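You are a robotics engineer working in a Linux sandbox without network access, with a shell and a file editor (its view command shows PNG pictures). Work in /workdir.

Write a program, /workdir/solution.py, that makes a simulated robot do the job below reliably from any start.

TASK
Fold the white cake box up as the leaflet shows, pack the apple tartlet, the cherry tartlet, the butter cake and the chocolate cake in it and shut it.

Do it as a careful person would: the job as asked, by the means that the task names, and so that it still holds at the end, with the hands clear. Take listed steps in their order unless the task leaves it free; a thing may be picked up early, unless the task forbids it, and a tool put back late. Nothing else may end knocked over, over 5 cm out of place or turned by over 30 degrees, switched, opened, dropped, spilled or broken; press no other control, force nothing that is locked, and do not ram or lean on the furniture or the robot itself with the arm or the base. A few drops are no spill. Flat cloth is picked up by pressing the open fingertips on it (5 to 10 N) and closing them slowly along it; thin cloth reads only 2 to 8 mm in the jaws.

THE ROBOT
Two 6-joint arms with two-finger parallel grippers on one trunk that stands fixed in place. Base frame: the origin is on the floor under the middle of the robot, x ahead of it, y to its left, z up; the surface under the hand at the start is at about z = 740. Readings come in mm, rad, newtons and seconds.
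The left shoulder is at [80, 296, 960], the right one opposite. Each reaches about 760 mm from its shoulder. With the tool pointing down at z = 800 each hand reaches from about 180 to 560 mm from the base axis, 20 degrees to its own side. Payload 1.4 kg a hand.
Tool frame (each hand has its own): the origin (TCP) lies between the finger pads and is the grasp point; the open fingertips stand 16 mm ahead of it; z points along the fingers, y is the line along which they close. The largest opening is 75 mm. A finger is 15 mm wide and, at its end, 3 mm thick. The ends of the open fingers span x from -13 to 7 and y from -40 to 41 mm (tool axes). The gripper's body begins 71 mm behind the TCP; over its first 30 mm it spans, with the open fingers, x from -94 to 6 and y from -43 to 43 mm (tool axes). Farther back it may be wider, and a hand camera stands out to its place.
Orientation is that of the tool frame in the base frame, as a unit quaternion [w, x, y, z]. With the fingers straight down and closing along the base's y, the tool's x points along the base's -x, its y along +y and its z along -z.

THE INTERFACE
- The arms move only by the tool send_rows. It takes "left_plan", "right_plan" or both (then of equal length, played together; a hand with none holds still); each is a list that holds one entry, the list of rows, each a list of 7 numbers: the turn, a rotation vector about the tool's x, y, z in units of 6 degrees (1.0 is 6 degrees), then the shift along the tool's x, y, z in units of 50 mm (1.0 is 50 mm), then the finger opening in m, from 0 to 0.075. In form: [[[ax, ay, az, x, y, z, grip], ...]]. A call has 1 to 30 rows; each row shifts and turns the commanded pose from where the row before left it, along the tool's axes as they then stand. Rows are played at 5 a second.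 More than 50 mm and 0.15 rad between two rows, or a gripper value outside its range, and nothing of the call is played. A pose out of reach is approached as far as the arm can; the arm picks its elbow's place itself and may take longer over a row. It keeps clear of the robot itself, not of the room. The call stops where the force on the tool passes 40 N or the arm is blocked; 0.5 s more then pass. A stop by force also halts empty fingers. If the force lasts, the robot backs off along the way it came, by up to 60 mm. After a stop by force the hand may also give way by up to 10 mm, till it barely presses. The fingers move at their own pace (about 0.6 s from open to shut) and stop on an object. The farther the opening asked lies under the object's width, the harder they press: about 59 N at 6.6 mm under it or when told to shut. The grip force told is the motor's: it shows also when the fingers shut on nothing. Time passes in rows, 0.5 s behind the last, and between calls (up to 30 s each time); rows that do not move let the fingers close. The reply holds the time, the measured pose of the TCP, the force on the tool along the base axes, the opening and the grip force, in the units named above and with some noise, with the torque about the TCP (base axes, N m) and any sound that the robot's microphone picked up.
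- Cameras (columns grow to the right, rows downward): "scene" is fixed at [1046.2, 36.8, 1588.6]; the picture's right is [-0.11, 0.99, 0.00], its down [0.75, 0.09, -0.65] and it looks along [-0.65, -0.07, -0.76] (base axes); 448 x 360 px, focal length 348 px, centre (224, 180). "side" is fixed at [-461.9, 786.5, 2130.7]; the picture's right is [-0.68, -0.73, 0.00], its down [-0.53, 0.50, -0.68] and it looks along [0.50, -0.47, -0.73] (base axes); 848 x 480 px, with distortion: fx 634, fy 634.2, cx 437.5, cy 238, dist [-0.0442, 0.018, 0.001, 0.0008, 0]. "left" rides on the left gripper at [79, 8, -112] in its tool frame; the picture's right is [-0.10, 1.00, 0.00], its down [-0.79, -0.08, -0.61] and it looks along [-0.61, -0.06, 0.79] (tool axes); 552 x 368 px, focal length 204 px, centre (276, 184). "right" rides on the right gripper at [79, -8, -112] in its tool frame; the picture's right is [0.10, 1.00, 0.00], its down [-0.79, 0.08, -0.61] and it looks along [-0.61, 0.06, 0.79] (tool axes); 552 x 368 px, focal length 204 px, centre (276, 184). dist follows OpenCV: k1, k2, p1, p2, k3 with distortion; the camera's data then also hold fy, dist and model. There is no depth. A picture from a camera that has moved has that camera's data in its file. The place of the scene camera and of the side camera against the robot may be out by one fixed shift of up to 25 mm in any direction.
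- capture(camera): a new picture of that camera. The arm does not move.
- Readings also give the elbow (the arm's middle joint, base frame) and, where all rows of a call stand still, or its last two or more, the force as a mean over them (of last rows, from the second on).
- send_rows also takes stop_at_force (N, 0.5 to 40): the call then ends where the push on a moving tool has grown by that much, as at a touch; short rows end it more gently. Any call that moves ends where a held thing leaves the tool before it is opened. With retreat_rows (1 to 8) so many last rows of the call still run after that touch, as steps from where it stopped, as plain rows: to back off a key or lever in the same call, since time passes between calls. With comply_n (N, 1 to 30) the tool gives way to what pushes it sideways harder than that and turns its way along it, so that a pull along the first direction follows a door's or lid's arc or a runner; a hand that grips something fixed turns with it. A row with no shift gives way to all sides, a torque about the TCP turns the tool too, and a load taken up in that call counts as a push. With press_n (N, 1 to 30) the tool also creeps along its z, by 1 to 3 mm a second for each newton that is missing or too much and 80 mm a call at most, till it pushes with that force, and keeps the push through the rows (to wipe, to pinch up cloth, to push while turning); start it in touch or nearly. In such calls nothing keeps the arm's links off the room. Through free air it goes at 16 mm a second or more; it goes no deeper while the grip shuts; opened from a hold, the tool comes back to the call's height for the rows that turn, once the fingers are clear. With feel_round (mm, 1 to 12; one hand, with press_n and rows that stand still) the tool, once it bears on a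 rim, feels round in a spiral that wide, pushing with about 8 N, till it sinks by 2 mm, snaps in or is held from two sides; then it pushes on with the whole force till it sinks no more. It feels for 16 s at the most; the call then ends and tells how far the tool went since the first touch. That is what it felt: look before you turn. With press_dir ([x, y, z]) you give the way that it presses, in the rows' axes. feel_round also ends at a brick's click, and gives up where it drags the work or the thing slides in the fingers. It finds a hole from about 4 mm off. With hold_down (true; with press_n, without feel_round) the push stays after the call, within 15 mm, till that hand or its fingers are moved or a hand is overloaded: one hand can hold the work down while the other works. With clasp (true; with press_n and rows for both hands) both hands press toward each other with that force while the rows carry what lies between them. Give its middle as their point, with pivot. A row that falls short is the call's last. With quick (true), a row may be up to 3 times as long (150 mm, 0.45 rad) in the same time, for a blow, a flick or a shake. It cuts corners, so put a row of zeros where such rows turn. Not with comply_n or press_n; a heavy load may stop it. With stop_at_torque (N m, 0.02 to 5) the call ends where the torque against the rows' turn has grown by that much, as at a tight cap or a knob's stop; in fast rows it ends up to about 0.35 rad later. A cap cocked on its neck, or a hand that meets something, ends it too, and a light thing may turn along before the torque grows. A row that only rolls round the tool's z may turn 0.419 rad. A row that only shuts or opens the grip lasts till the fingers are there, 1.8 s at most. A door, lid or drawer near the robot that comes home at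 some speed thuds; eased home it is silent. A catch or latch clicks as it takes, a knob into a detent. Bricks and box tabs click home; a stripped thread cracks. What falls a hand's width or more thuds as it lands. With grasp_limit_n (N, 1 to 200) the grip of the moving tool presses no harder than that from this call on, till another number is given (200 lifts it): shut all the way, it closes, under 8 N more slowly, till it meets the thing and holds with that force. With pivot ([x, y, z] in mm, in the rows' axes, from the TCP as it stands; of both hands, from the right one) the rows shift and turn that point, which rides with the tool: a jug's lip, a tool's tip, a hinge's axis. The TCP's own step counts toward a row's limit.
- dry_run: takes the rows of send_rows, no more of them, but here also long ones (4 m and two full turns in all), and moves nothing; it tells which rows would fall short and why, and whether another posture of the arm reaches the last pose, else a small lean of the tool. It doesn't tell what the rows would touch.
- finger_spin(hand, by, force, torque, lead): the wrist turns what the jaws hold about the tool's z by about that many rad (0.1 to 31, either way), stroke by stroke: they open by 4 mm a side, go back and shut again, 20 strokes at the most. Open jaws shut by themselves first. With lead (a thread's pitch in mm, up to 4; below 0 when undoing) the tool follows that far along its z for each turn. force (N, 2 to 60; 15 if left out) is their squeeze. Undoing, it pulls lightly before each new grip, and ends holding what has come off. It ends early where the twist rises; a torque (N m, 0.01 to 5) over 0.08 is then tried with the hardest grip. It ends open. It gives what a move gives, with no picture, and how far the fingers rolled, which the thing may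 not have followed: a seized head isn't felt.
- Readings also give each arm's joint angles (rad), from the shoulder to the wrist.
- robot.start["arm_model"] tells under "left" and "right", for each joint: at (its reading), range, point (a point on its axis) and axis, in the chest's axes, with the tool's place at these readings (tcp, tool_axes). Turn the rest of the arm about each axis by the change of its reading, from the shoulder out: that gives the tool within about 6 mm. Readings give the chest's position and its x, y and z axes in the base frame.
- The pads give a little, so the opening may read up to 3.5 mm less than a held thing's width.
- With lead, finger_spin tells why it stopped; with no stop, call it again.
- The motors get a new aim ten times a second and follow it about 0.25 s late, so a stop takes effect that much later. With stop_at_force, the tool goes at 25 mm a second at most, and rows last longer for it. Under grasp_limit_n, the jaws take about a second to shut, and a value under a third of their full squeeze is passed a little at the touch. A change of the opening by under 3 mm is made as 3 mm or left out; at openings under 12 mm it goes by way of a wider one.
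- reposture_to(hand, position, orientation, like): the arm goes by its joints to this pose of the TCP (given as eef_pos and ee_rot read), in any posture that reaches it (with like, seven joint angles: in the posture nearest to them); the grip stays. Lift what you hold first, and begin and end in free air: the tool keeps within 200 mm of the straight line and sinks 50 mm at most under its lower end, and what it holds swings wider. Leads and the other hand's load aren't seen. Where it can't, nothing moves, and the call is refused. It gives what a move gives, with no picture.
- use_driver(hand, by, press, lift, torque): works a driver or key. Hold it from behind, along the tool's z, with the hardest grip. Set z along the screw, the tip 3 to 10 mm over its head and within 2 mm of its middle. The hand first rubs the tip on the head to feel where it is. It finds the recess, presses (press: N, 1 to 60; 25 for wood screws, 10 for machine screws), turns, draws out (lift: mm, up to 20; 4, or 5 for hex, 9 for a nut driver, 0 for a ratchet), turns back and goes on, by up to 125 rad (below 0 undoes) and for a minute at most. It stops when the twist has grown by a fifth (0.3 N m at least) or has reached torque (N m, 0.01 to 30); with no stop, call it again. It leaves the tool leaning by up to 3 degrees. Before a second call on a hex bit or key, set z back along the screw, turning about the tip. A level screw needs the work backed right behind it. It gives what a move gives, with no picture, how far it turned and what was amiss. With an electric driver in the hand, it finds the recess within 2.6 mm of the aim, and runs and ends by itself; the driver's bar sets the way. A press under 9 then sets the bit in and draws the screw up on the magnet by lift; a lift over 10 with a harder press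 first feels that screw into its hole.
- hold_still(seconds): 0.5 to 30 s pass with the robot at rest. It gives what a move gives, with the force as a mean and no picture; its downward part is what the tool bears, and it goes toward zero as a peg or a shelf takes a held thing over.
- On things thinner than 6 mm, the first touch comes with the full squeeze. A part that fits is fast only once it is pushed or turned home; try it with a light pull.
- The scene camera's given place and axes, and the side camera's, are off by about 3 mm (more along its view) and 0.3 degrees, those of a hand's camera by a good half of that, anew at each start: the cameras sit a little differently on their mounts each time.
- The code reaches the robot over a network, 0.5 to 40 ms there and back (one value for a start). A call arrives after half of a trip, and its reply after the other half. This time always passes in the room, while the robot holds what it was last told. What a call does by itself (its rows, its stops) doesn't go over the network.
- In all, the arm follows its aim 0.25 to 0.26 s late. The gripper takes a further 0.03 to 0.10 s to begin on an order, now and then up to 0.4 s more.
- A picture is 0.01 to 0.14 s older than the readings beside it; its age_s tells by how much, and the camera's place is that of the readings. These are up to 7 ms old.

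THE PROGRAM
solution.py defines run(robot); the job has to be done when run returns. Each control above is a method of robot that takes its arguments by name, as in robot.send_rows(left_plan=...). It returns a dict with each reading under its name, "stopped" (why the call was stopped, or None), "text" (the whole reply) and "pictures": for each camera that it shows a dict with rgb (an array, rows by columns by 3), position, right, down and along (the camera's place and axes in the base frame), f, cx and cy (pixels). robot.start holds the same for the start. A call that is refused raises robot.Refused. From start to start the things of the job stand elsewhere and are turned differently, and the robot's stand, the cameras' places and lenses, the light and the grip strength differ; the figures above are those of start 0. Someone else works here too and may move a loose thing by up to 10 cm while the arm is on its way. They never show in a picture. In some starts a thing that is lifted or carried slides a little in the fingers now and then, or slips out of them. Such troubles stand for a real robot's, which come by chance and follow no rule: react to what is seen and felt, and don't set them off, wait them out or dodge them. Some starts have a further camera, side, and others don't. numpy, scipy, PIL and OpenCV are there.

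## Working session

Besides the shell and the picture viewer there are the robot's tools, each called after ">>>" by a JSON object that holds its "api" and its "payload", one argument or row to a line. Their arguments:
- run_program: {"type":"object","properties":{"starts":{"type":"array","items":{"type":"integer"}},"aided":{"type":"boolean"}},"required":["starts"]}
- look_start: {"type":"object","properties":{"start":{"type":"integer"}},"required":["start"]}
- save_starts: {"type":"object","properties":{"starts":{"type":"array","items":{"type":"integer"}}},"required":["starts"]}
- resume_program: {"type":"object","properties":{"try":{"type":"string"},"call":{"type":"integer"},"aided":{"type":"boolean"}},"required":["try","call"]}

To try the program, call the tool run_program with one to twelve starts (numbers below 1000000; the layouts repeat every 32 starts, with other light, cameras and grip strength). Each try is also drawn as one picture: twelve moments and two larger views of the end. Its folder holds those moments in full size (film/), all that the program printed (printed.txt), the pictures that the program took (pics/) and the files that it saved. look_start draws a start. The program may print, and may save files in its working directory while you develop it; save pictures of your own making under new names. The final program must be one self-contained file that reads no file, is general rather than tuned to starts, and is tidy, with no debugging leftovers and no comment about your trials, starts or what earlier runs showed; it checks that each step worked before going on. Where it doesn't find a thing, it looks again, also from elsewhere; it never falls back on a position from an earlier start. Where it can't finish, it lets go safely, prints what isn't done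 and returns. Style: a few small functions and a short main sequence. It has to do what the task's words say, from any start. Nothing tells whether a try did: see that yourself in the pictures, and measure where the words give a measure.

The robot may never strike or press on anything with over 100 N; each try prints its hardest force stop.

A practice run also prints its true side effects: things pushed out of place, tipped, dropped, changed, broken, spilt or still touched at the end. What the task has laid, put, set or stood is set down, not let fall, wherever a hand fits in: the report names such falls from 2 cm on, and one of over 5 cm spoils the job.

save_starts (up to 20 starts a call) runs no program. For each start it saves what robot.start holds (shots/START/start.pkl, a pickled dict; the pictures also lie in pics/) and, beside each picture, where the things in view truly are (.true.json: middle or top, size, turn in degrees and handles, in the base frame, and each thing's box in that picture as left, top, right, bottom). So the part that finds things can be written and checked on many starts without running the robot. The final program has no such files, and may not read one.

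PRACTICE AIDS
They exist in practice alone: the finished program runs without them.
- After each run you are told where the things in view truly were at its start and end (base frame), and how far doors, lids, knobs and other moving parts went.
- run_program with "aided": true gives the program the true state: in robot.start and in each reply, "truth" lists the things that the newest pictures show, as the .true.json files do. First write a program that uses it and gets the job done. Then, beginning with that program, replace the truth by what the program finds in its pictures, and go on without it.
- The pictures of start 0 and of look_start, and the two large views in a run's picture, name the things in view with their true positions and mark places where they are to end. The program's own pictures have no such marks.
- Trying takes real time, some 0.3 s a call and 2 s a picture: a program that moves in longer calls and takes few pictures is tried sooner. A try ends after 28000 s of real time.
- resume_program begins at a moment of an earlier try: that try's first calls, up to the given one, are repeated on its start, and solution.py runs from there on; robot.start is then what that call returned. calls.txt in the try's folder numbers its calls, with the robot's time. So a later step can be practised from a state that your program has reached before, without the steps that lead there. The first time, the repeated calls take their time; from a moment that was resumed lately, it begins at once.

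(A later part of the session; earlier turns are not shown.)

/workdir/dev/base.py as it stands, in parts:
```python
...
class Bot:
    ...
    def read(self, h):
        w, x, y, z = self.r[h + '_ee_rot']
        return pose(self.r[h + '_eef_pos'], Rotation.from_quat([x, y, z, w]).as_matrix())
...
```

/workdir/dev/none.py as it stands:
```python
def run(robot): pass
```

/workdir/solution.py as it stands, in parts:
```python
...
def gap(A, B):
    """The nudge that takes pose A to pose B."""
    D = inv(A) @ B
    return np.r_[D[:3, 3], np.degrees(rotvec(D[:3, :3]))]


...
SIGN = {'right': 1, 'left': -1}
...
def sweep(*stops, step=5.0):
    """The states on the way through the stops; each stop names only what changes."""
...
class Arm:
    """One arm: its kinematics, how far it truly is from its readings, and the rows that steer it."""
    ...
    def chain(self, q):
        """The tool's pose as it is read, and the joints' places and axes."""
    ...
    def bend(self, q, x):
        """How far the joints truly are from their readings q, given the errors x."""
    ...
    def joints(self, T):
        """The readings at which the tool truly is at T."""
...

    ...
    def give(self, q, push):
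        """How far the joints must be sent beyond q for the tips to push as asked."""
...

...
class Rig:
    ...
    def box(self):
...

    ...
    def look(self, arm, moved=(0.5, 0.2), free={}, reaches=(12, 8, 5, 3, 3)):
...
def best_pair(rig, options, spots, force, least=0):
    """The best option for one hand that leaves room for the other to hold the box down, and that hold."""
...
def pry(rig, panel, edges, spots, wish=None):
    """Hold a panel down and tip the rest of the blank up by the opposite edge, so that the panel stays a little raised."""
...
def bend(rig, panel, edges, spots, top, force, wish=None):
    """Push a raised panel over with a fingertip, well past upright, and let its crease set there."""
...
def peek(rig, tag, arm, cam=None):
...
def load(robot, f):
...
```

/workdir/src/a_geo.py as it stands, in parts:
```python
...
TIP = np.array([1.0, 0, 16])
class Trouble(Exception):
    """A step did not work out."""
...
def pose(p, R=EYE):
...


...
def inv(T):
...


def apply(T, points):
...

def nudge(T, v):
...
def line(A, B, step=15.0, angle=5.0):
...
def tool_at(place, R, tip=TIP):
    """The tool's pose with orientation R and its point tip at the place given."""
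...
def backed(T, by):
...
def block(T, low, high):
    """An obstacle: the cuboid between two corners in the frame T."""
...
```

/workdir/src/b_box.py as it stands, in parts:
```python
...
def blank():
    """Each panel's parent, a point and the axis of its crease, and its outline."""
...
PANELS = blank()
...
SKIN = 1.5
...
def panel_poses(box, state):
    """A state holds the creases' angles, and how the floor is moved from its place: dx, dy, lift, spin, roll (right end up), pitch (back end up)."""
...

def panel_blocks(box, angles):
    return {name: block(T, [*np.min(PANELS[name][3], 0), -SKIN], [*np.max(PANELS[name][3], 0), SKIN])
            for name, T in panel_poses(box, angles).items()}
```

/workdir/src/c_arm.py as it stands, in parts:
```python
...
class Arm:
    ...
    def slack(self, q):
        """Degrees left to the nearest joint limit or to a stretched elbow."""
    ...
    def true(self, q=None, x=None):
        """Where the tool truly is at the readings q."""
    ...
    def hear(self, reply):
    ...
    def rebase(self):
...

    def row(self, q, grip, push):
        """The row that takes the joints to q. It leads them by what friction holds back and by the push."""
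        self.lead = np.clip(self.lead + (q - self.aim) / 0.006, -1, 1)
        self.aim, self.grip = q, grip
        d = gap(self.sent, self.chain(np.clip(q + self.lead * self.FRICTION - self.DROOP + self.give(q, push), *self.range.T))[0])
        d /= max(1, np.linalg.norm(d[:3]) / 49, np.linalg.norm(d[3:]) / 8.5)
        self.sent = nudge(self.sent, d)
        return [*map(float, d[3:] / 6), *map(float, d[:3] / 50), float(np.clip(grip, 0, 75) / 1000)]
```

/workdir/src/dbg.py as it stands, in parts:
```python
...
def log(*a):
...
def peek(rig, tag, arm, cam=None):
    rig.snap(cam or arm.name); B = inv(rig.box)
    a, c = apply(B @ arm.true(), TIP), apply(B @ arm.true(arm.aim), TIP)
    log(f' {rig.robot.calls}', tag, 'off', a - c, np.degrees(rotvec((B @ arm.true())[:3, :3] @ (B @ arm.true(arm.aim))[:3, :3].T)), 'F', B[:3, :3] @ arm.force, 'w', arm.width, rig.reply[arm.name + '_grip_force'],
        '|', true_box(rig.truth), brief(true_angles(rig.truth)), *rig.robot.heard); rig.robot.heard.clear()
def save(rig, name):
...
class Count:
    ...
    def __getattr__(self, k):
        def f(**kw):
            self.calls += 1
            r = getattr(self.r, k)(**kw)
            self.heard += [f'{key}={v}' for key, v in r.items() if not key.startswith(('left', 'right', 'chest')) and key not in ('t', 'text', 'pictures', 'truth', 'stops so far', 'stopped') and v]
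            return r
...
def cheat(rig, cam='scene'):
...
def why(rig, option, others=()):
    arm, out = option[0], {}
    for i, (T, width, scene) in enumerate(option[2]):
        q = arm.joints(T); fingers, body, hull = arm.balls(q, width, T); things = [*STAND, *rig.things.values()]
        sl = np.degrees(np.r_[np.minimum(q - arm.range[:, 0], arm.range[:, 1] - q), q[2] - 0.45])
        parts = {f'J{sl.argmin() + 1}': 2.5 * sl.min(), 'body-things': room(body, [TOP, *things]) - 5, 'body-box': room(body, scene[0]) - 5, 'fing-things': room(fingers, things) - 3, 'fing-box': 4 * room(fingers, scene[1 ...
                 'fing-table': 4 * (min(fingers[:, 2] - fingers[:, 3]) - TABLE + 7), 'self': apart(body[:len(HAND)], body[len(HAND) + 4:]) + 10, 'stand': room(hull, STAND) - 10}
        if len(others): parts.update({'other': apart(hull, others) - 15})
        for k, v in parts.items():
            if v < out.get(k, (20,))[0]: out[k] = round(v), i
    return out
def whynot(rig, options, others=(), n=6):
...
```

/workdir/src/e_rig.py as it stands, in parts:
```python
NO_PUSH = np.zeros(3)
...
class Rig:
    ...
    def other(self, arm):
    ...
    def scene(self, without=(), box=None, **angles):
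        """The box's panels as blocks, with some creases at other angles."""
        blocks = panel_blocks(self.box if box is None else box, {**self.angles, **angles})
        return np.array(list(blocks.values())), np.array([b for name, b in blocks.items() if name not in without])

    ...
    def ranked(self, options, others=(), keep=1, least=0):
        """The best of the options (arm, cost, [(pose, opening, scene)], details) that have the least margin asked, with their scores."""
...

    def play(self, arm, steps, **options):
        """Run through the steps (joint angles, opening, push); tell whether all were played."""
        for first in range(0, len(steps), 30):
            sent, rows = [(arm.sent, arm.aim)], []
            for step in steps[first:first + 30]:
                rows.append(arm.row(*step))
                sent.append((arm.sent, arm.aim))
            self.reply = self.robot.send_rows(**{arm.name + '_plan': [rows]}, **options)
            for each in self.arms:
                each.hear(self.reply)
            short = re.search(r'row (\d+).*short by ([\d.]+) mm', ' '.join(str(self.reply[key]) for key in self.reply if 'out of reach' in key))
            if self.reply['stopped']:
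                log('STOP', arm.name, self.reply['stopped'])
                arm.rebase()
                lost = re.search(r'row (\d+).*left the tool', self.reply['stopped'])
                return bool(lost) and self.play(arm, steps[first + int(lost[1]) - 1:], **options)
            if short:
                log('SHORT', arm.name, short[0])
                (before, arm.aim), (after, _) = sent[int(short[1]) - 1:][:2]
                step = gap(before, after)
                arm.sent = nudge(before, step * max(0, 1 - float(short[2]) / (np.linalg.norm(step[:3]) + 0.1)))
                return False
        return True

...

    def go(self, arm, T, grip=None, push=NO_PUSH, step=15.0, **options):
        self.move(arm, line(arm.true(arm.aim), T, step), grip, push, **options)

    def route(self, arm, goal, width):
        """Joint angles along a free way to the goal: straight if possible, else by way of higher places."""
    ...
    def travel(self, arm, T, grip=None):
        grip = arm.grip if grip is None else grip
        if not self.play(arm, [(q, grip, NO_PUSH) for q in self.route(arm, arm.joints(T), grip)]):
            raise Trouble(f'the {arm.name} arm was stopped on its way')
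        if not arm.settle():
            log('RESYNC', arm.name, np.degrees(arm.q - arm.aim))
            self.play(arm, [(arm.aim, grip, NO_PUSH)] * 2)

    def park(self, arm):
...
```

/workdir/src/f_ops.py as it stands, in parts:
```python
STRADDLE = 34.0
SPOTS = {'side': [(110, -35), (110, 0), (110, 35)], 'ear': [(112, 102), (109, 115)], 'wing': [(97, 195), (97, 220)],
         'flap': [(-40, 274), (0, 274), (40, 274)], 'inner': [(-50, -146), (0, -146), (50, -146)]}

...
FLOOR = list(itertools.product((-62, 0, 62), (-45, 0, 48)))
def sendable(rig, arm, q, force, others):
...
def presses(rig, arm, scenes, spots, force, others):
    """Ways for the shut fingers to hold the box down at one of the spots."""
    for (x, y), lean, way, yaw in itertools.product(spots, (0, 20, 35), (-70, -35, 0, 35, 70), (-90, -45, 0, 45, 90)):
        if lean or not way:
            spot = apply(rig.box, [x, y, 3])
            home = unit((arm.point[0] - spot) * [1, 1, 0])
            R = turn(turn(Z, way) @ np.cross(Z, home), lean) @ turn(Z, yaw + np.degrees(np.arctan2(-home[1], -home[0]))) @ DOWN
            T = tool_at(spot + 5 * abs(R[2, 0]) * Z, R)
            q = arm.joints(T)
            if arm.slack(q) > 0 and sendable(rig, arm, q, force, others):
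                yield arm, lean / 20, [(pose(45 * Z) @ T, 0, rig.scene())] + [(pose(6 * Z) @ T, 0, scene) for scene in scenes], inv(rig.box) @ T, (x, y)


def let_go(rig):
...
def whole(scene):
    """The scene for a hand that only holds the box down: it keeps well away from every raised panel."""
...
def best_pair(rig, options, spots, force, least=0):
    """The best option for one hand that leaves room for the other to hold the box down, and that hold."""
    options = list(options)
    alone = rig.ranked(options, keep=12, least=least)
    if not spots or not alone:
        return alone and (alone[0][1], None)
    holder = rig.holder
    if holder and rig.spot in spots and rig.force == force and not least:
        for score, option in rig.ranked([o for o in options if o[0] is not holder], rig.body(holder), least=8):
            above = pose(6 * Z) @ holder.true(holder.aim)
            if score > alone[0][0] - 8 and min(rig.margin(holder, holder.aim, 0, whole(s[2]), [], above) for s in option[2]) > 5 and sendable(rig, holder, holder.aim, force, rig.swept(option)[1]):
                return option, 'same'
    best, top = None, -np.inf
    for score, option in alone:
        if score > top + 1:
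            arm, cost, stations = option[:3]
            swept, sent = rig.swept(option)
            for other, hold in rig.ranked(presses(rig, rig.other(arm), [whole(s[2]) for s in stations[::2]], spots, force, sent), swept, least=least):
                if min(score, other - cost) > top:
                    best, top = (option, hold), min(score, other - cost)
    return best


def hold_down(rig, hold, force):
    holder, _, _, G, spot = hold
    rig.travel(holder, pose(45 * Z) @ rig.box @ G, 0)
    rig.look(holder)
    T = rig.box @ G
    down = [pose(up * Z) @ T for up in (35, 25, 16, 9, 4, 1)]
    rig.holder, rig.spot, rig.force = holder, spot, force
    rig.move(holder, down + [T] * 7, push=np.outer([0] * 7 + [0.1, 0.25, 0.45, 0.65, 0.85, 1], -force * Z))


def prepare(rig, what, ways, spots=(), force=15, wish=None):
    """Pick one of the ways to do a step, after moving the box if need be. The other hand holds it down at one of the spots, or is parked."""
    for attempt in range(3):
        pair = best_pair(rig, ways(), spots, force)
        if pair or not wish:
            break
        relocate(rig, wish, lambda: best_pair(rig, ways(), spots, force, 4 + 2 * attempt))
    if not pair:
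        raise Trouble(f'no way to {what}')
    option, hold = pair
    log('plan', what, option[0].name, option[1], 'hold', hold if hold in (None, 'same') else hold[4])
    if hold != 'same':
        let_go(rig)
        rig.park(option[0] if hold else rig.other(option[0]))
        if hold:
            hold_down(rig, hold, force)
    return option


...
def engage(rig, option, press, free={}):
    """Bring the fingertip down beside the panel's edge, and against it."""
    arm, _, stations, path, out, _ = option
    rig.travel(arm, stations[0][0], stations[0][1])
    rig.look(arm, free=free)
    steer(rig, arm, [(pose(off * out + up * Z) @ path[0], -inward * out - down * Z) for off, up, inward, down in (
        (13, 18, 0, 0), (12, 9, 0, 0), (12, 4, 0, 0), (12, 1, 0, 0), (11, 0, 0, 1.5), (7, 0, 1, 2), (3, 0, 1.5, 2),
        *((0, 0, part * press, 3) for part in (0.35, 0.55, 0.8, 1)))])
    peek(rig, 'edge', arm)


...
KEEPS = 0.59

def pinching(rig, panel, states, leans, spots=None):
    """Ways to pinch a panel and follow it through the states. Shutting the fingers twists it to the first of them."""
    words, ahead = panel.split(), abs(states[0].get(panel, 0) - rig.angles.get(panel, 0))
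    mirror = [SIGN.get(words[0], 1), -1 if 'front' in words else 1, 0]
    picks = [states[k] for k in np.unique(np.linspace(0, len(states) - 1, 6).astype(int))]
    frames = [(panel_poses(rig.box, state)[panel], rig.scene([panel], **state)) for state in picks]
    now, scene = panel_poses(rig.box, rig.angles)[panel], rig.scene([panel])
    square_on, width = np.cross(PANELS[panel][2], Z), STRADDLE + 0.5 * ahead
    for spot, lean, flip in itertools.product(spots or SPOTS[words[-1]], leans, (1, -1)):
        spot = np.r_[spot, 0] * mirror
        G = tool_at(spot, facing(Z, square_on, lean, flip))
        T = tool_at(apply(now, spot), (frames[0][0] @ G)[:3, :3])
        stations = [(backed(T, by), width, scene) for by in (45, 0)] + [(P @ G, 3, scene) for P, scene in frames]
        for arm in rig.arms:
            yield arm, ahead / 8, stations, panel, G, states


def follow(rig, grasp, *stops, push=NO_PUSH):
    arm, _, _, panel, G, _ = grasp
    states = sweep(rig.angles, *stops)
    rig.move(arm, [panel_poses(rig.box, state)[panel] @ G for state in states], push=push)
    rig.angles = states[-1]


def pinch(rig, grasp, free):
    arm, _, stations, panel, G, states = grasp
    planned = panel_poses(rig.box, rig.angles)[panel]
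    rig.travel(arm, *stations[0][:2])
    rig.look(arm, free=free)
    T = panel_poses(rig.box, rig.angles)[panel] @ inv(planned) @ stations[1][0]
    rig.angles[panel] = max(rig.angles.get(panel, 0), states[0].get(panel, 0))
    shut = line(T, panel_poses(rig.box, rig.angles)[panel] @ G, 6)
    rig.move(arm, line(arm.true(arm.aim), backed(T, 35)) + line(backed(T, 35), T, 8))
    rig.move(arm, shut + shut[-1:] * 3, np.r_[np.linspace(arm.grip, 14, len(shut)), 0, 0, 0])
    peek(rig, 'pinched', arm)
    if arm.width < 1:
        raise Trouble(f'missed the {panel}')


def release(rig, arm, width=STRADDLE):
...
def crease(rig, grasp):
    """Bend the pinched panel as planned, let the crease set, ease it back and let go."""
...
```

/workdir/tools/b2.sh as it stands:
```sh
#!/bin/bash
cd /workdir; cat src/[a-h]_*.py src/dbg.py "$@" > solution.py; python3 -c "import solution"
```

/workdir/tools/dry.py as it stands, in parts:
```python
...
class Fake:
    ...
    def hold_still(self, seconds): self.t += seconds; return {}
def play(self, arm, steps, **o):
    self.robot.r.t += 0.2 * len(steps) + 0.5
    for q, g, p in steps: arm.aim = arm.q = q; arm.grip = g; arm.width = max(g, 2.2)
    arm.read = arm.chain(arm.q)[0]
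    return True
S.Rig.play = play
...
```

```bash
cd /workdir; cat > tools/t1.py <<'E'
import sys,os; sys.path.insert(0,'/workdir')
import solution as S
from solution import *
class Got(Exception): pass
def prep(rig, what, ways, spots=(), force=15, wish=None):
    p=best_pair(rig, ways(), spots, force)
    arm,_,_,G,spot=p[1]; q=arm.joints(rig.box@G); g=arm.give(q,-force*Z)
    print(what,spot,arm.name,'give deg',np.degrees(g),'cart',(arm.chain(q+g)[0]-arm.chain(q)[0])[:3,3], np.linalg.norm(gap(arm.chain(q)[0],arm.chain(q+g)[0])[:3]),np.linalg.norm(gap(arm.chain(q)[0],arm.chain(q+g)[0])[3:]))
    raise Got
S.prepare=prep
E=[(121.5,y) for y in (190,176,210)]
for f,fn in (('037_start20/priedl',lambda r:pry(r,'right wing',E,[(99,y) for y in (190,165)])),('037_start20/priedl',lambda r:pry(r,'left wing',E,[(99,y) for y in (190,165)])),('037_start20/priedr',lambda r:bend(r,'left wing',E,[(x, y) for x in (-15, -45) for y in (140, 180, 220)],160,4.5)),('024_start20/cal',lambda r:pry(r,'left side',[(134, y) for y in (0, 30, -30, 55, -55)],[(103, y) for y in (0, -35, 35)]))):
    r=load(None,f); r.holder=None
    try: fn(r)
    except Got: pass
E
python3 tools/t1.py; grep -l "was blocked" runs/*/log.txt
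```

```text
pry up the right wing (99, 165) right give deg [0.  8.8 4.9 5.9 1.1 0.3] cart [-87.1 -39.1 -81.6] 125.53811431979611 19.665943452061406
pry up the left wing (-99, 190) left give deg [0.  9.4 5.3 8.7 0.3 0. ] cart [-103.3   46.8  -93.7] 147.1539365178434 23.49601766649179
bend the left wing (45, 220) right give deg [ 0.   9.8  5.5 12.9 16.1 -3.2] cart [-115.2  -70.7 -133.7] 190.1140522436326 31.748149440333286
pry up the left side (-103, 0) left give deg [ 0.   7.2  3.4 -5.2  0.3 -0.2] cart [-27.4  13.3 -60.1] 67.36555495804399 5.3911290964584015
runs/037_start20/log.txt
```

```bash
cd /workdir; python3 - <<'E'
s=open('/workdir/src/f_ops.py').read()
s=s.replace("""            if arm.slack(q) > 0 and sendable(rig, arm, q, force, others):
                yield arm, lean / 20, [(pose(45 * Z) @ T, 0, rig.scene())] + [(pose(6 * Z) @ T, 0, scene) for scene in scenes], inv(rig.box) @ T, (x, y)
""","""            if arm.slack(q) < 0:
                continue
            able = min(force, arm.strength(q, -Z))
            if able > 0.75 * force and sendable(rig, arm, q, able, others):
                yield arm, lean / 20 + force - able, [(pose(45 * Z) @ T, 0, now)] + [(pose(6 * Z) @ T, 0, scene) for scene in scenes], inv(rig.box) @ T, (x, y), able
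""")
s=s.replace('''one of the spots."""
    for (x, y), lean''','''one of the spots."""
    now = rig.scene()
    for (x, y), lean''')
s=s.replace("""def hold_down(rig, hold, force):
    holder, _, _, G, spot = hold
""","""def hold_down(rig, hold):
    holder, _, _, G, spot, force = hold
""")
s=s.replace("hold_down(rig, hold, force)","hold_down(rig, hold)")
s=s.replace("rig.force == force and not least","0.75 * force < rig.force <= force and not least").replace("sendable(rig, holder, holder.aim, force,","sendable(rig, holder, holder.aim, rig.force,")
s=s.replace("hold if hold in (None, 'same') else hold[4])","hold if hold in (None, 'same') else hold[4:])")
open('/workdir/src/f_ops.py','w').write(s)
s=open('/workdir/src/c_arm.py').read()
s=s.replace("""    def row(self""",'''    def strength(self, q, way):
        """The hardest push along a direction for which the robot does not yet take the arm for blocked."""
        give = self.give(q, way)
        return min(0.18 / np.abs(give).max(), 140 / np.linalg.norm(gap(self.chain(q)[0], self.chain(q + give)[0])[:3]))

    def row(self''')
open('/workdir/src/c_arm.py','w').write(s)
E
cat > dev/g9.py <<'E'
WING_EDGES = [(121.5, y) for y in (190, 176, 210)]
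def run(robot):
    rig = load(robot, '037_start20/priedr')
    for wing in ('left wing', 'right wing'):
        bend(rig, wing, WING_EDGES, [(x, y) for x in (-15, -45) for y in (135, 170, 205)], 160, 4.5, (345, 0, -90)); cheat(rig); save(rig, 'bent' + wing[0])
E
tools/b2.sh dev/g9.py; time python3 tools/dry.py -v 20
cat > tools/S <<'E'
#!/bin/bash
# last log without the tray's angles
/workdir/tools/L "$@" | sed -E 's/ (fro|inn|top|l[bf]e|r[bf]e|ls|rs)=[-0-9.]+//g'
E
chmod +x tools/S
```

```text
20: ok sim 89s cpu 5s
    plan bend the left wing left 6 hold ((45, 135), np.float64(22.703016109334992))
    plan bend the right wing right 6 hold ((-45, 135), np.float64(25.96137681282293))
real	0m5.424s
user	0m5.382s
sys	0m0.037s
```

>>> {"api": "resume_program", "payload": {
  "try": "037_start20",
  "call": 310,
  "aided": true
}}

```text
start 20: the program ran to its end; ended at 730 s after 45 calls; force stops 0; side effects: cake box lid is still touched; picture: runs/038_start20/film.png
truly, at the start (base frame, mm): white cake box middle [403.0, 38.0, 741.0], turned -104.0 degrees; apple tartlet middle [360.0, 291.0, 757.0], turned 1.0 degrees; white cake box inside top [405.0, 38.0, 743.0], turned -104.0 degrees; cherry tartlet middle [359.0, 377.0, 757.0], turned 41.0 degrees; butter cake middle [294.0, -331.0, 757.0], turned -6.0 degrees; chocolate cake middle [380.0, -324.0, 757.0], turned 34.0 degrees; white cake box right side middle [377.0, -69.0, 741.0], turned to 0.0 degrees (shut 90.0, open 0.0); white cake box right front ear middle [280.0, -44.0, 741.0], turned to -0.0 degrees (shut 90.0, open 0.0); white cake box left front ear middle [333.0, 169.0, 741.0], turned to -0.0 degrees (shut 90.0, open 0.0); white cake box right back ear middle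 [471.0, -92.0, 741.0], turned to 0.0 degrees (shut 90.0, open 0.0); white cake box front wall middle [308.0, 62.0, 741.0], turned to -0.0 degrees (shut 90.0, open 0.0); white cake box wall top middle [282.0, 68.0, 741.0], turned to -0.0 degrees (shut 90.0, open 0.0); white cake box inner wall middle [257.0, 75.0, 741.0], turned to 0.0 degrees (shut 90.0, open 0.0); white cake box left side middle [430.0, 145.0, 741.0], turned to 0.0 degrees (shut 90.0, open 0.0); white cake box back wall middle [498.0, 15.0, 741.0], turned to -0.0 degrees (shut 90.0, open 0.0); tartlet board middle [359.0, 334.0, 744.0], turned 1.0 degrees
truly, at the end (base frame, mm): white cake box middle [342.0, -8.0, 742.0], turned -91.0 degrees; apple tartlet middle [360.0, 291.0, 757.0], turned 1.0 degrees; white cake box inside top [344.0, -8.0, 743.0], turned -91.0 degrees; cherry tartlet middle [359.0, 377.0, 757.0], turned 41.0 degrees; butter cake middle [294.0, -331.0, 757.0], turned -6.0 degrees; chocolate cake middle [380.0, -324.0, 757.0], turned 34.0 degrees; white cake box back wall middle [440.0, -10.0, 741.0], turned to -0.1 degrees (shut 90.0, open 0.0); white cake box left back ear middle [413.0, 51.0, 765.0], turned to 91.9 degrees (shut 90.0, open 0.0); white cake box left lid wing middle [537.0, 67.0, 759.0], turned to 102.3 degrees (shut 90.0, open 0.0); white cake box right lid wing middle [534.0, -91.0, 759.0], turned to 95.8 degrees (shut 90.0, open 0.0); white cake box lid middle [532.0, -11.0, 741.0], turned to 0.1 degrees (shut 90.0, open 0.0); white cake box right back ear middle [411.0, -70.0, 765.0], turned to 91.8 degrees (shut 90.0, open 0.0); white cake box left side middle [343.0, 79.0, 765.0], turned to 89.2 degrees (shut 90.0, open 0.0); white cake box lid flap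 middle [620.0, -12.0, 742.0], turned to 0.0 degrees (shut 90.0, open 0.0); white cake box right side middle [341.0, -95.0, 765.0], turned to 89.4 degrees (shut 90.0, open 0.0); white cake box wall top middle [271.0, -7.0, 789.0], turned to 90.2 degrees (shut 90.0, open 0.0)
truly, parts that move: white cake box right side turns from 90 (shut) to 0 (open) degrees: 0 at the start, 0 to 89.5 on the way, 89.4 at the end; white cake box right front ear turns from 90 (shut) to 0 (open) degrees: -0 at the start, -0 to -0 on the way, -0 at the end; white cake box left front ear turns from 90 (shut) to 0 (open) degrees: -0 at the start, -0 to -0 on the way, -0 at the end; white cake box right back ear turns from 90 (shut) to 0 (open) degrees: 0 at the start, 0 to 91.8 on the way, 91.8 at the end; white cake box front wall turns from 90 (shut) to 0 (open) degrees: -0 at the start, -0 to 89.4 on the way, 89.4 at the end; white cake box wall top turns from 90 (shut) to 0 (open) degrees: -0 at the start, -0 to 90.2 on the way, 90.2 at the end; white cake box inner wall turns from 90 (shut) to 0 (open) degrees: 0 at the start, 0 to 88.9 on the way, 88.9 at the end; white cake box left side turns from 90 (shut) to 0 (open) degrees: 0 at the start, 0 to 89.2 on the way, 89.2 at the end
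```

```bash
cd /workdir; tools/S
```

```text
plan bend the left wing left 5.8 hold ((45, 135), np.float64(22.703016109334992))
  look313 107 108 148 [ 1.9  0.4  1.4 -0.1  0.1 -0.1] 
  look316 93 98 129 [ 0.9  2.3  0.  -0.  -0.1 -0.1] 
 318 edge off [2.2 0.8 4.5] [ 0.1 -0.4 -0.1] F [-7.2 -1.3  5.1] w 45.8 1.9 | [341.  -9. 742. -90.   0.] lw=14.3 rw=7.2
  at 56.0 lag 0.7 force 4.9
  at 88.0 lag -0.9 force 4.4
  at 116.0 lag -0.7 force 3.9
  at 136.0 lag 0.8 force 4.4
  at 160.0 lag 0.2 force 4.5
  at 160.0 lag -0.4 force 4.3
  at 160.0 lag -0.3 force 4.1
 326 bent off [ 1.1  3.2 -1.2] [ 0.9  0.3 -0. ] F [-2.7 -1.9  5.3] w 45.1 0.1 | [342.  -7. 742. -91.   0.] lw=172.0 rw=7.2
  look329 148 148 161 [-1.6 -3.  -2.4  0.1  0.2 -0.2] left wing:93.6/102.3
 330 set off [-1.5 -1.9 -4.8] [-0.5  0.1 -0.1] F [ 0.4  0.9 -0.7] w 45.3 0.0 | [342.  -7. 742. -91.   0.] lw=102.3 rw=7.2
  cheat [342.  -7. 742. -91.   0.] lw=102.3 rw=7.2
SAVED bentl at call 331
plan bend the right wing right 1.0 hold ((-45, 135), np.float64(21.78786633250122))
  look336 154 161 218 [ 0.  -0.6  0.5  0.2  0.3 -0.2] 
  look340 94 102 170 [ 0.6  2.3  1.3  0.1  0.1 -0.1] 
 342 edge off [-1.5  0.9  0.7] [-0.4  0.4 -0.3] F [ 6.7 -1.4  3.6] w 46.0 2.6 | [342.  -7. 742. -91.   0.] lw=102.3 rw=6.5
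  at 56.0 lag 0.8 force 5.0
  at 88.0 lag -1.2 force 4.2
  at 116.0 lag -1.0 force 3.6
  at 136.0 lag -0.6 force 3.2
  at 160.0 lag 0.5 force 3.5
  at 160.0 lag -0.1 force 3.5
  at 160.0 lag -0.1 force 3.4
 350 bent off [-4.6  1.4  1.2] [ 0.2  1.1 -0. ] F [0.2 0.2 3.2] w 45.3 0.0 | [342.  -8. 742. -91.   0.] lw=102.3 rw=160.0
  look353 102 109 206 [ 2.2 -1.9 -0.   0.1 -0.1  0.1] right wing:90.0/95.8
 354 set off [ 0.4 -2.5 -7.2] [-1.   0.2  0.1] F [-0.7  0.7 -1.3] w 45.5 0.1 | [342.  -8. 742. -91.   0.] lw=102.3 rw=95.8
  cheat [342.  -8. 742. -91.   0.] lw=102.3 rw=95.8
SAVED bentr at call 355
```

```bash
cd /workdir
cat >> src/f_ops.py <<'E'


def raise_lid(rig):
    """Lift the lid by a wing, so that the back wall stays raised."""
    ways = lambda: ((arm, cost + (80 - top) / 4, *rest) for top in (80, 70, 60) for hand in SIGN
                    for arm, cost, *rest in pinching(rig, hand + ' wing', sweep(rig.angles, {'back': top}), range(-30, 31, 10), [(102, 175), (102, 205)]))
    grasp = prepare(rig, 'raise the lid', ways, FLOOR, 12, (360, 0, -90))
    arm, top = grasp[0], grasp[5][-1]['back']
    pinch(rig, grasp, {})
    follow(rig, grasp, {'back': top}); peek(rig, 'raised', arm)
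    rig.robot.hold_still(seconds=5)
    follow(rig, grasp, {'back': KEEPS * top})
    release(rig, arm)
    rig.look(arm, free={'back': 5, 'lid': 3}); peek(rig, 'free', arm)


UPRIGHT, AJAR = {'back': 90, 'lid': 45}, {'back': 53, 'lid': 23}


def fold_flap(rig):
    """Take the flap by one end, stand the lid up with it, and fold it."""
    states = sweep(rig.angles, UPRIGHT, AJAR, {'flap': 100})
    ways = lambda: (way for s in (1, -1) for way in pinching(rig, 'flap', states, s * np.arange(40, 111, 10), [(-s * 56, 283)]))
    grasp = prepare(rig, 'fold the flap', ways, FLOOR, 12, (420, 0, -45))
    arm = grasp[0]
    pinch(rig, grasp, {'back': 3, 'lid': 2})
    follow(rig, grasp, UPRIGHT); peek(rig, 'upright', arm)
    rig.robot.hold_still(seconds=5)
    follow(rig, grasp, AJAR); peek(rig, 'ajar', arm)
    crease(rig, grasp)
    rig.look(arm, free={'back': 5, 'lid': 5, 'flap': 5}); peek(rig, 'free', arm)
E
tools/b2.sh dev/none.py; cat > tools/mapx.py <<'E'
"""feasibility maps: from mapx import *; show(state, [(fn, angles)...], yaws, xs, ys)"""
import sys,time,os; sys.path.insert(0,'/workdir')
os.environ['OMP_NUM_THREADS'] = os.environ['OPENBLAS_NUM_THREADS'] = '1'
import solution as S
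from solution import *
from multiprocessing import Pool
class Got(Exception): pass
def prep(rig, what, ways, spots=(), force=15, wish=None):
    for least in (8,0):
        p=best_pair(rig, ways(), spots, force, least)
        if p: raise Got((p[0][0].name[0].upper() if least else p[0][0].name[0])+f'{min(p[0][1],9):.0f}')
    raise Got('--')
S.prepare=prep
G={}
def row(a):
    yaw,x=a; out=[]; rig=G['rig']
    for y in G['ys']:
        rig.place=np.array([x,y,yaw]); s=''
        for f,ang in G['jobs']:
            rig.angles={**G['base'],**ang}
            try: f(rig)
            except Got as g: s+=str(g)
        out.append(s)
    return f'{yaw:5} {x} '+' '.join(out)
def show(state,jobs,yaws,xs,ys=(-120,-60,0,60,120)):
    rig=load(None,state); rig.things={}; rig.holder=None
    for a in rig.arms: a.errors=Arm.TYPICAL.copy()
    G.update(rig=rig,jobs=jobs,ys=ys,base=dict(rig.angles))
    with Pool(2) as p:
        for r in p.imap(row,[(yaw,x) for yaw in yaws for x in xs]): print(r,flush=True)
E
cd tools; time python3 -c "
from mapx import *
show('038_start20/bentr',[(raise_lid,{}),(fold_flap,{'back':42})],(-90,-68,-45,-22,0),(340,390,440,490))"
```

```text
  -90 340 ---- ---- ---- ---- ----
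  -90 390 ---- ---- ---- ---- ----
  -90 440 ---- ---- ---- ---- ----
  -90 490 ---- ---- ---- ---- ----
  -68 340 ---- ---- ---- ---- ----
  -68 390 ---- ---- ---- ---- ----
  -68 440 ---- ---- ---- ---- ----
  -68 490 ---- ---- ---- ---- ----
  -45 340 ---- ---- ---- ---- l5--
  -45 390 ---- ---- ---- ---- ----
  -45 440 ---- ---- ---- ---- ----
  -45 490 ---- ---- ---- ---- ----
  -22 340 ---- l5-- L5-- L2-- L2--
  -22 390 ---- ---- l5-- l2-- l5--
  -22 440 ---- ---- l5-- ---- ----
  -22 490 ---- ---- ---- ---- ----
    0 340 ---- ---- ---- L5-- L5--
    0 390 ---- ---- ---- L5-- L5--
    0 440 ---- ---- ---- L5-- L5--
    0 490 ---- ---- ---- ---- l5--
real	3m25.820s
user	6m31.636s
sys	0m16.107s
```

```bash
cd /workdir/tools; sed -i 's/for i, (T, width, scene) in enumerate(option\[2\])/for i, (T, width, scene, *_) in enumerate(option[2])/' ../src/dbg.py; ./b2.sh dev/none.py; cat > t2.py <<'E'
from mapx import *
rig=load(None,'038_start20/bentr'); rig.things={}; rig.holder=None
print(np.degrees(rig.arms[0].range).round())
def prep(rig, what, ways, spots=(), force=15, wish=None):
    print(what, rig.place); whynot(rig, list(ways()), n=4); raise Got
S.prepare=prep
base=dict(rig.angles)
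for f,ang,pl in ((raise_lid,{},(340,0,-90)),(raise_lid,{},(340,60,-68)),(fold_flap,{'back':42},(440,0,-90)),(fold_flap,{'back':42},(440,0,-45)),(fold_flap,{'back':42},(480,0,0))):
    rig.angles={**base,**ang}; rig.place=np.array(pl)
    try: f(rig)
    except Got: pass
E
python3 t2.py
```

```text
[[-148.  173.]
 [ -88.  118.]
 [   2.  175.]
 [ -88.   88.]
 [   2.  178.]
 [-118.  118.]]
raise the lid [340   0 -90]
left 5.0 {'body-box': (5, 7)}
right 5.0 {'body-box': (-1, 7), 'body-things': (14, 7)}
left 5.0 {'body-box': (-1, 7), 'body-things': (14, 7)}
right 5.0 {'body-box': (-3, 7)}
raise the lid [340  60 -68]
left 5.0 {}
left 5.0 {}
left 2.5 {'body-box': (11, 7)}
left 2.5 {'J7': (10, 0)}
fold the flap [440   0 -90]
left 0.0 {'J7': (-29, 2), 'J5': (7, 5), 'fing-box': (-6, 7)}
right 0.0 {'J7': (-29, 2), 'J5': (9, 5), 'fing-box': (-16, 7)}
left 0.0 {'J4': (-62, 0), 'J7': (-29, 2), 'fing-box': (-3, 7)}
left 0.0 {'J4': (-65, 0), 'J7': (-29, 2), 'fing-box': (-6, 7), 'J6': (1, 4)}
fold the flap [440   0 -45]
left 0.0 {'J4': (-4, 7), 'fing-box': (-12, 7)}
left 0.0 {'J4': (-18, 7), 'fing-box': (-6, 7)}
left 0.0 {'J7': (-29, 2), 'J4': (14, 7), 'fing-box': (-6, 7)}
left 0.0 {'J4': (-30, 7), 'fing-box': (-3, 7)}
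fold the flap [480   0   0]
left 0.0 {'J3': (18, 0), 'J5': (12, 7), 'fing-box': (-6, 7)}
left 0.0 {'J3': (-6, 0), 'fing-box': (-3, 7)}
right 0.0 {'body-things': (7, 0), 'stand': (2, 0), 'fing-box': (-6, 7)}
right 0.0 {'J7': (-29, 2), 'body-things': (12, 0), 'stand': (7, 0), 'fing-box': (-3, 7)}
```

```bash
cd /workdir/tools; cat > t2.py <<'E'
from mapx import *
rig=load(None,'038_start20/bentr'); rig.things={}; rig.holder=None
def prep(rig, what, ways, spots=(), force=15, wish=None):
    print(what, rig.place)
    for score,o in rig.ranked(list(ways()),keep=4):
        swept,sent=rig.swept(o); print(' option',o[0].name,o[3],round(score,1),o[5][-1]['back'], 'z',o[2][1][0][:3,2].round(2),'x',o[2][1][0][:3,0].round(2))
        hs=list(presses(rig,rig.other(o[0]),[whole(s[2]) for s in o[2][::2]],spots,force,sent)); print('  n',len(hs))
        for h in whynot(rig,hs,swept,n=2)[:2]: print('     ',h[4])
    raise Got
S.prepare=prep
base=dict(rig.angles)
for f,ang,pl in ((raise_lid,{},(340,0,-90)),(raise_lid,{},(340,60,-68))):
    rig.angles={**base,**ang}; rig.place=np.array(pl)
    try: f(rig)
    except Got: pass
E
python3 t2.py
```

```text
raise the lid [340   0 -90]
 option left left wing 0.2 60.0 z [ 0.3  0.2 -0.9] x [-0.9  0.1 -0.3]
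  n 73
right 1.8 {'other': (-23, 0), 'body-box': (-10, 4), 'fing-box': (2, 4)}
right 1.8 {'other': (-24, 0), 'body-box': (-5, 4), 'fing-box': (-5, 4)}
      (0, -45)
      (0, 0)
raise the lid [340  60 -68]
 option left left wing 15.0 60.0 z [-0.1  0.2 -1. ] x [-0.9 -0.4 -0. ]
  n 73
right 1.8 {'other': (-14, 0), 'body-box': (5, 1), 'fing-box': (4, 4)}
right 1.8 {'other': (-23, 0), 'body-box': (-14, 4), 'fing-box': (14, 4)}
      (0, 0)
      (0, -45)
 option left left wing 15.0 60.0 z [ 0.1  0.3 -1. ] x [-0.9 -0.3 -0.2]
  n 85
right 1.8 {'other': (-10, 0), 'body-box': (5, 1), 'fing-box': (4, 4)}
right 1.8 {'other': (-22, 0), 'body-box': (-14, 4), 'fing-box': (14, 4)}
      (0, 0)
      (0, -45)
 option left left wing 8.2 70.0 z [ 0.1  0.3 -1. ] x [-0.9 -0.3 -0.2]
  n 71
right 1.8 {'other': (-21, 0), 'body-box': (5, 1), 'fing-box': (-5, 4)}
right 1.8 {'other': (-26, 0), 'body-box': (-14, 4), 'fing-box': (14, 4)}
      (0, 0)
      (0, -45)
 option left left wing 7.8 70.0 z [-0.1  0.2 -1. ] x [-0.9 -0.4 -0. ]
  n 72
right 1.8 {'other': (-10, 0), 'body-box': (5, 1), 'fing-box': (-5, 4)}
right 1.8 {'other': (-16, 0), 'body-box': (-14, 4), 'fing-box': (14, 4)}
      (0, 0)
      (0, -45)
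```

```bash
cd /workdir; python3 - <<'E'
s=open('/workdir/src/f_ops.py').read()
i=s.index("def raise_lid(rig)")
s=s[:i]+'''UPRIGHT, AJAR = {'back': 90, 'lid': 45}, {'back': 53, 'lid': 23}
WALL = [(x, 95, 3.5) for x in (0, 55, -55)]


def fold_flap(rig):
    """One hand tips the box by its front wall so that the other can take the flap by one end, stand the lid up with it, and fold it."""
    tipped = {**rig.angles, 'pitch': 26}
    states = sweep(tipped, {'pitch': 0, 'back': 50}, UPRIGHT, AJAR, {'flap': 88})
    ways = lambda: (way for s in (1, -1) for way in pinching(rig, 'flap', states, s * np.arange(40, 111, 10), [(-s * 56, 285)], tipped))
    holds = lambda *_: pinching(rig, 'front', sweep(rig.angles, tipped), range(-45, 46, 15), WALL)
    grasp = prepare(rig, 'fold the flap', ways, holds, 12, (420, 0, -45))
'''
s=s.replace('''def pinching(rig, panel, states, leans, spots=None):''','''def pinching(rig, panel, states, leans, spots=None, now=None):''')
s=s.replace('''    words, ahead = panel.split(), abs(states[0].get(panel, 0) - rig.angles.get(panel, 0))
    mirror = [SIGN.get(words[0], 1), -1 if 'front' in words else 1, 0]
''','''    now, words = now or rig.angles, panel.split()
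    ahead, parts = abs(states[0].get(panel, 0) - now.get(panel, 0)), DOUBLE if panel == 'front' else [panel]
    mirror = [SIGN.get(words[0], 1), -1 if 'front' in words else 1, 1]
''')
s=s.replace("rig.scene([panel], **state)) for state in picks]","rig.scene(parts, **state)) for state in picks]")
s=s.replace("now, scene = panel_poses(rig.box, rig.angles)[panel], rig.scene([panel])","now, scene = panel_poses(rig.box, now)[panel], rig.scene(parts, **now)")
s=s.replace("spot = np.r_[spot, 0] * mirror","spot = np.r_[spot, 0][:3] * mirror")
s=s.replace("STRADDLE = 34.0\n","STRADDLE = 34.0\nDOUBLE = 'front', 'top', 'inner', 'right front ear', 'left front ear'\n")
s=s.replace("""            for other, hold in rig.ranked(presses(rig, rig.other(arm), [whole(s[2]) for s in stations[::2]], spots, force, sent), swept, least=least):
""","""            holds = (h for h in spots() if h[0] is not arm) if callable(spots) else presses(rig, rig.other(arm), [whole(s[2]) for s in stations[::2]], spots, force, sent)
            for other, hold in rig.ranked(holds, swept, least=least):
""")
s=s.replace("if holder and rig.spot in spots","if holder and not callable(spots) and rig.spot in spots")
open('/workdir/src/f_ops.py','w').write(s)
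E
tools/b2.sh dev/none.py; cd tools;  time python3 -c "
from mapx import *
show('038_start20/bentr',[(fold_flap,{})],(-90,-75,-60,-45,-30),(340,370,400,440))"
```

```text
  -90 340 -- -- -- -- --
  -90 370 -- -- -- -- --
  -90 400 -- -- -- -- --
  -90 440 -- -- -- -- --
  -75 340 -- -- -- -- --
  -75 370 l0 l0 -- -- --
  -75 400 l0 l0 l0 l0 --
  -75 440 -- l0 l0 l0 --
  -60 340 l0 l0 -- -- --
  -60 370 l0 l0 -- -- --
  -60 400 l0 l0 l0 -- --
  -60 440 l0 l0 l0 l0 l0
  -45 340 l0 l0 l0 -- --
  -45 370 l0 l0 l0 -- --
  -45 400 l0 l0 l0 -- --
  -45 440 l0 l0 l0 l0 --
  -30 340 l0 l0 l0 l0 --
  -30 370 l0 l0 l0 l0 --
  -30 400 l0 l0 l0 l0 l0
  -30 440 l0 l0 l0 l0 --
real	0m7.576s
user	0m14.384s
sys	0m0.023s
```

```bash
cd /workdir/tools; cat > t2.py <<'E'
from mapx import *
rig=load(None,'038_start20/bentr'); rig.things={}; rig.holder=None
def prep(rig, what, ways, spots=(), force=15, wish=None):
    print(what, rig.place)
    for score,o in rig.ranked(list(ways()),keep=3):
        swept,sent=rig.swept(o); print(' option',o[0].name,o[3],round(score,1), 'z',o[2][1][0][:3,2].round(2),'x',o[2][1][0][:3,0].round(2), why(rig,o))
        hs=[h for h in spots() if h[0] is not o[0]]
        whynot(rig,hs,swept,n=1)
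    raise Got
S.prepare=prep
base=dict(rig.angles)
for f,ang,pl in ((fold_flap,{},(400,0,-75)),(fold_flap,{},(400,-30,-55)),(fold_flap,{},(370,0,-90))):
    rig.angles={**base,**ang}; rig.place=np.array(pl)
    try: f(rig)
    except Got: pass
E
python3 t2.py
```

```text
fold the flap [400   0 -75]
 option left flap 1.0 z [ 0.3 -1.  -0. ] x [-0.9 -0.2 -0.4] {'J5': (14, 0), 'J4': (5, 7), 'fing-box': (1, 7)}
right 0.0 {}
fold the flap [400 -30 -55]
 option left flap 3.4 z [ 0.3 -0.9 -0.1] x [-0.9 -0.2 -0.4] {'J5': (18, 0), 'J4': (3, 7), 'fing-box': (4, 7)}
right 0.0 {}
fold the flap [370   0 -90]
```

```bash
cd /workdir; python3 - <<'E'
s=open('/workdir/src/b_box.py').read()
i=s.index("def panel_blocks")
s=s[:i]+'''def bricks():
    """The panels as blocks in the flat blank. A wing tapers, so it takes three."""
    for name, (_, point, _, outline) in PANELS.items():
        s = np.sign(outline[0][0])
        for corners in [[(s * 82, a), (s * x, b)] for x, a, b in ((94, 127, 250), (107, 138, 245), (121.5, 160, 240))] if 'wing' in name else [outline]:
            yield name, block(np.eye(4), [*np.min(corners, 0), -SKIN], [*np.max(corners, 0), SKIN])


BRICK_NAMES, BRICKS = (np.array(column) for column in zip(*bricks()))


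def panel_blocks(box, angles):
    poses = {name: inv(T) for name, T in panel_poses(box, angles).items()}
    return np.dstack([BRICKS[:, :, :4] @ [poses[name] for name in BRICK_NAMES], BRICKS[:, :, 4]])


'''
open('/workdir/src/b_box.py','w').write(s)
s=open('/workdir/src/e_rig.py').read()
s=s.replace("return np.array(list(blocks.values())), np.array([b for name, b in blocks.items() if name not in without])","return blocks, blocks[[name not in without for name in BRICK_NAMES]]")
open('/workdir/src/e_rig.py','w').write(s)
E
tools/b2.sh dev/none.py; cd tools; python3 t2.py; time python3 -c "
from mapx import *
show('038_start20/bentr',[(fold_flap,{})],(-90,-75,-60,-45,-30),(340,370,400,440))"
```

```text
fold the flap [400   0 -75]
 option left flap 4.9 z [ 0.3 -1.  -0. ] x [-0.9 -0.2 -0.4] {'J5': (14, 0), 'J4': (5, 7)}
right 0.0 {}
fold the flap [400 -30 -55]
 option left flap 3.4 z [ 0.3 -0.9 -0.1] x [-0.9 -0.2 -0.4] {'J5': (18, 0), 'J4': (3, 7)}
right 0.0 {}
fold the flap [370   0 -90]
  -90 340 -- -- -- -- --
  -90 370 -- -- -- -- --
  -90 400 -- -- -- -- --
  -90 440 -- -- -- -- --
  -75 340 -- -- -- -- --
  -75 370 L0 L0 -- -- --
  -75 400 L0 L0 L0 l0 --
  -75 440 -- L0 L0 l0 --
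  -60 340 l0 L0 -- -- --
  -60 370 L0 L0 -- -- --
  -60 400 L0 L0 L0 -- --
  -60 440 L0 L0 L0 L0 l0
  -45 340 l0 L0 L0 -- --
  -45 370 l0 l0 L0 -- --
  -45 400 l0 l0 L0 -- --
  -45 440 l0 l0 L0 l0 --
  -30 340 l0 l0 l0 L0 --
  -30 370 l0 l0 l0 l0 --
  -30 400 l0 l0 l0 l0 l0
  -30 440 l0 l0 l0 l0 --
real	0m11.186s
user	0m20.430s
sys	0m0.048s
```

```bash
cd /workdir; python3 - <<'E'
s=open('/workdir/src/e_rig.py').read()
a=s.index("    def play(self"); b=s.index("    def go(self")
s=s[:a]+'''    def play(self, plans, **options):
        """Run each arm in plans through its steps (joint angles, opening, push); tell whether all were played."""
        while all(plans.values()):
            sent, rows = {arm: [(arm.sent, arm.aim)] for arm in plans}, {arm: [] for arm in plans}
            for arm, steps in plans.items():
                for step in steps[:30]:
                    rows[arm].append(arm.row(*step))
                    sent[arm].append((arm.sent, arm.aim))
            self.reply = self.robot.send_rows(**{arm.name + '_plan': [rows[arm]] for arm in plans}, **options)
            for arm in self.arms:
                arm.hear(self.reply)
            short = re.search(r'row (\\d+).*short by ([\\d.]+) mm', ' '.join(str(self.reply[key]) for key in self.reply if 'out of reach' in key))
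            done = 30
            if self.reply['stopped']:
                log('STOP', self.reply['stopped'])
                for arm in plans:
                    arm.rebase()
                slid = re.search(r'row (\\d+).*left the tool', self.reply['stopped'])
                if not slid:
                    return False
                done = int(slid[1]) - 1
            elif short:
                log('SHORT', short[0])
                for arm in plans:
                    (before, arm.aim), (after, _) = sent[arm][int(short[1]) - 1:][:2]
                    step = gap(before, after)
                    arm.sent = nudge(before, step * max(0, 1 - float(short[2]) / (np.linalg.norm(step[:3]) + 0.1)))
                return False
            plans = {arm: steps[done:] for arm, steps in plans.items()}
        return True

    def together(self, moves, **options):
        """Move each arm in moves through its (poses, openings, pushes)."""
        plans = {arm: list(zip(map(arm.joints, poses), np.broadcast_to(arm.grip if grip is None else grip, len(poses)), np.broadcast_to(push, (len(poses), 3))))
                 for arm, (poses, grip, push) in moves.items()}
        if not self.play(plans, **options):
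            raise Trouble('an arm was stopped')

    def move(self, arm, poses, grip=None, push=NO_PUSH, **options):
        self.together({arm: (poses, grip, push)}, **options)

'''+s[b:]
s=s.replace("self.play(arm, [(q, grip, NO_PUSH) for q in self.route(arm, arm.joints(T), grip)])","self.play({arm: [(q, grip, NO_PUSH) for q in self.route(arm, arm.joints(T), grip)]})")
s=s.replace("self.play(arm, [(arm.aim, grip, NO_PUSH)] * 2)","self.play({arm: [(arm.aim, grip, NO_PUSH)] * 2})")
open('/workdir/src/e_rig.py','w').write(s)

s=open('/workdir/src/f_ops.py').read()
s=s.replace('''    if hold != 'same':
        let_go(rig)
''','''    if callable(spots):
        let_go(rig)
        rig.park(option[0])
        return pair
    if hold != 'same':
        let_go(rig)
''')
s=s.replace("hold if hold in (None, 'same') else hold[4:])","hold if hold in (None, 'same') else hold[3] if callable(spots) else hold[4:])")
s=s.replace('''def follow(rig, grasp, *stops, push=NO_PUSH):
    arm, _, _, panel, G, _ = grasp
    states = sweep(rig.angles, *stops)
    rig.move(arm, [panel_poses(rig.box, state)[panel] @ G for state in states], push=push)
''','''def follow(rig, grasp, *stops, push=NO_PUSH, helper=None):
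    states = sweep(rig.angles, *stops)
    rig.together({arm: ([panel_poses(rig.box, state)[panel] @ G for state in states], None, push) for arm, _, _, panel, G, _ in filter(None, (grasp, helper))})
''')
s=s.replace("def pinch(rig, grasp, free):","def pinch(rig, grasp, free, moved=(0.5, 0.2)):").replace("""    rig.look(arm, free=free)
    T = panel_poses""","""    rig.look(arm, moved, free)
    T = panel_poses""")
s=s.replace("    grasp = prepare(rig, 'fold the flap', ways, holds, 12, (420, 0, -45))\n","""    grasp, hold = prepare(rig, 'fold the flap', ways, holds, wish=(405, -20, -70))
    arm = grasp[0]
    pinch(rig, hold, {})
    follow(rig, hold, tipped, push=-1.5 * Z); peek(rig, 'tipped', hold[0])
    pinch(rig, grasp, {'pitch': 3, 'back': 2, 'lid': 2}, (2, 1))
    follow(rig, grasp, {'pitch': 0, 'back': 50}, helper=hold); peek(rig, 'down', arm)
    rig.move(hold[0], [hold[0].true(hold[0].aim)] * 2, push=-3 * Z)
    follow(rig, grasp, UPRIGHT); peek(rig, 'upright', arm)
    rig.robot.hold_still(seconds=5)
    follow(rig, grasp, AJAR); peek(rig, 'ajar', arm)
    crease(rig, grasp)
    rig.look(arm, free={'back': 5, 'lid': 5, 'flap': 5}); peek(rig, 'free', arm)
    release(rig, hold[0])
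""")
open('/workdir/src/f_ops.py','w').write(s)

s=open('/workdir/tools/dry.py').read()
s=s.replace('''def play(self, arm, steps, **o):
    self.robot.r.t += 0.2 * len(steps) + 0.5
    for q, g, p in steps: arm.aim = arm.q = q; arm.grip = g; arm.width = max(g, 2.2)
    arm.read = arm.chain(arm.q)[0]
''','''def play(self, plans, **o):
    for arm, steps in plans.items():
        for q, g, p in steps:
            assert arm.slack(q) > -3, ('out of reach', arm.name, np.degrees(q))
            arm.aim = arm.q = q; arm.grip = g; arm.width = max(g, 2.2)
        arm.read = arm.chain(arm.q)[0]
    self.robot.r.t += 0.2 * len(steps) + 0.5
''')
open('/workdir/tools/dry.py','w').write(s)
s=open('/workdir/src/dbg.py').read()
s=s.replace("rig.reply[arm.name + '_grip_force'],","rig.reply[arm.name + '_grip_force'], 'oF', B[:3, :3] @ rig.other(arm).force,")
s=s.replace("'stops so far', 'stopped') and v]","'stops so far', 'stopped') and v and not key.startswith('stopped')]")
open('/workdir/src/dbg.py','w').write(s)
E
cat > dev/g10.py <<'E'
def run(robot):
    rig = load(robot, '038_start20/bentr')
    fold_flap(rig); cheat(rig); save(rig, 'flap')
E
tools/b2.sh dev/g10.py; time python3 tools/dry.py -v 20
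```

```text
20: ok sim 68s cpu 1s
    plan move [343.  -5. -91.] [405 -20 -70]
    plan move the box right 0 hold None
    plan fold the flap left 0 hold front
real	0m0.962s
user	0m0.876s
sys	0m0.068s
```

```bash
cd /workdir; python3 - <<'E'
s=open('/workdir/src/f_ops.py').read()
a=s.index("def pinch(rig"); b=s.index("    rig.move(arm, line(arm.true(arm.aim), backed(T, 35))")
s=s[:a]+'''def pinch(rig, grasp, free, moved=(0.5, 0.2)):
    arm, _, stations, panel, G, states = grasp
    rig.travel(arm, *stations[0][:2])
    rig.look(arm, moved, free)
    spot = apply(panel_poses(rig.box, rig.angles)[panel] @ G, TIP)
    rig.angles[panel] = max(rig.angles.get(panel, 0), states[0].get(panel, 0))
    end = panel_poses(rig.box, rig.angles)[panel] @ G
    T = tool_at(spot, end[:3, :3])
    shut = line(T, end, 6)
'''+s[b:]
open('/workdir/src/f_ops.py','w').write(s)
E
tools/b2.sh dev/g10.py; time python3 tools/dry.py -v 20
```

```text
20: ok sim 68s cpu 1s
    plan move [343.  -5. -91.] [405 -20 -70]
    plan move the box right 0 hold None
    plan fold the flap left 0 hold front
real	0m0.917s
user	0m0.888s
sys	0m0.024s
```

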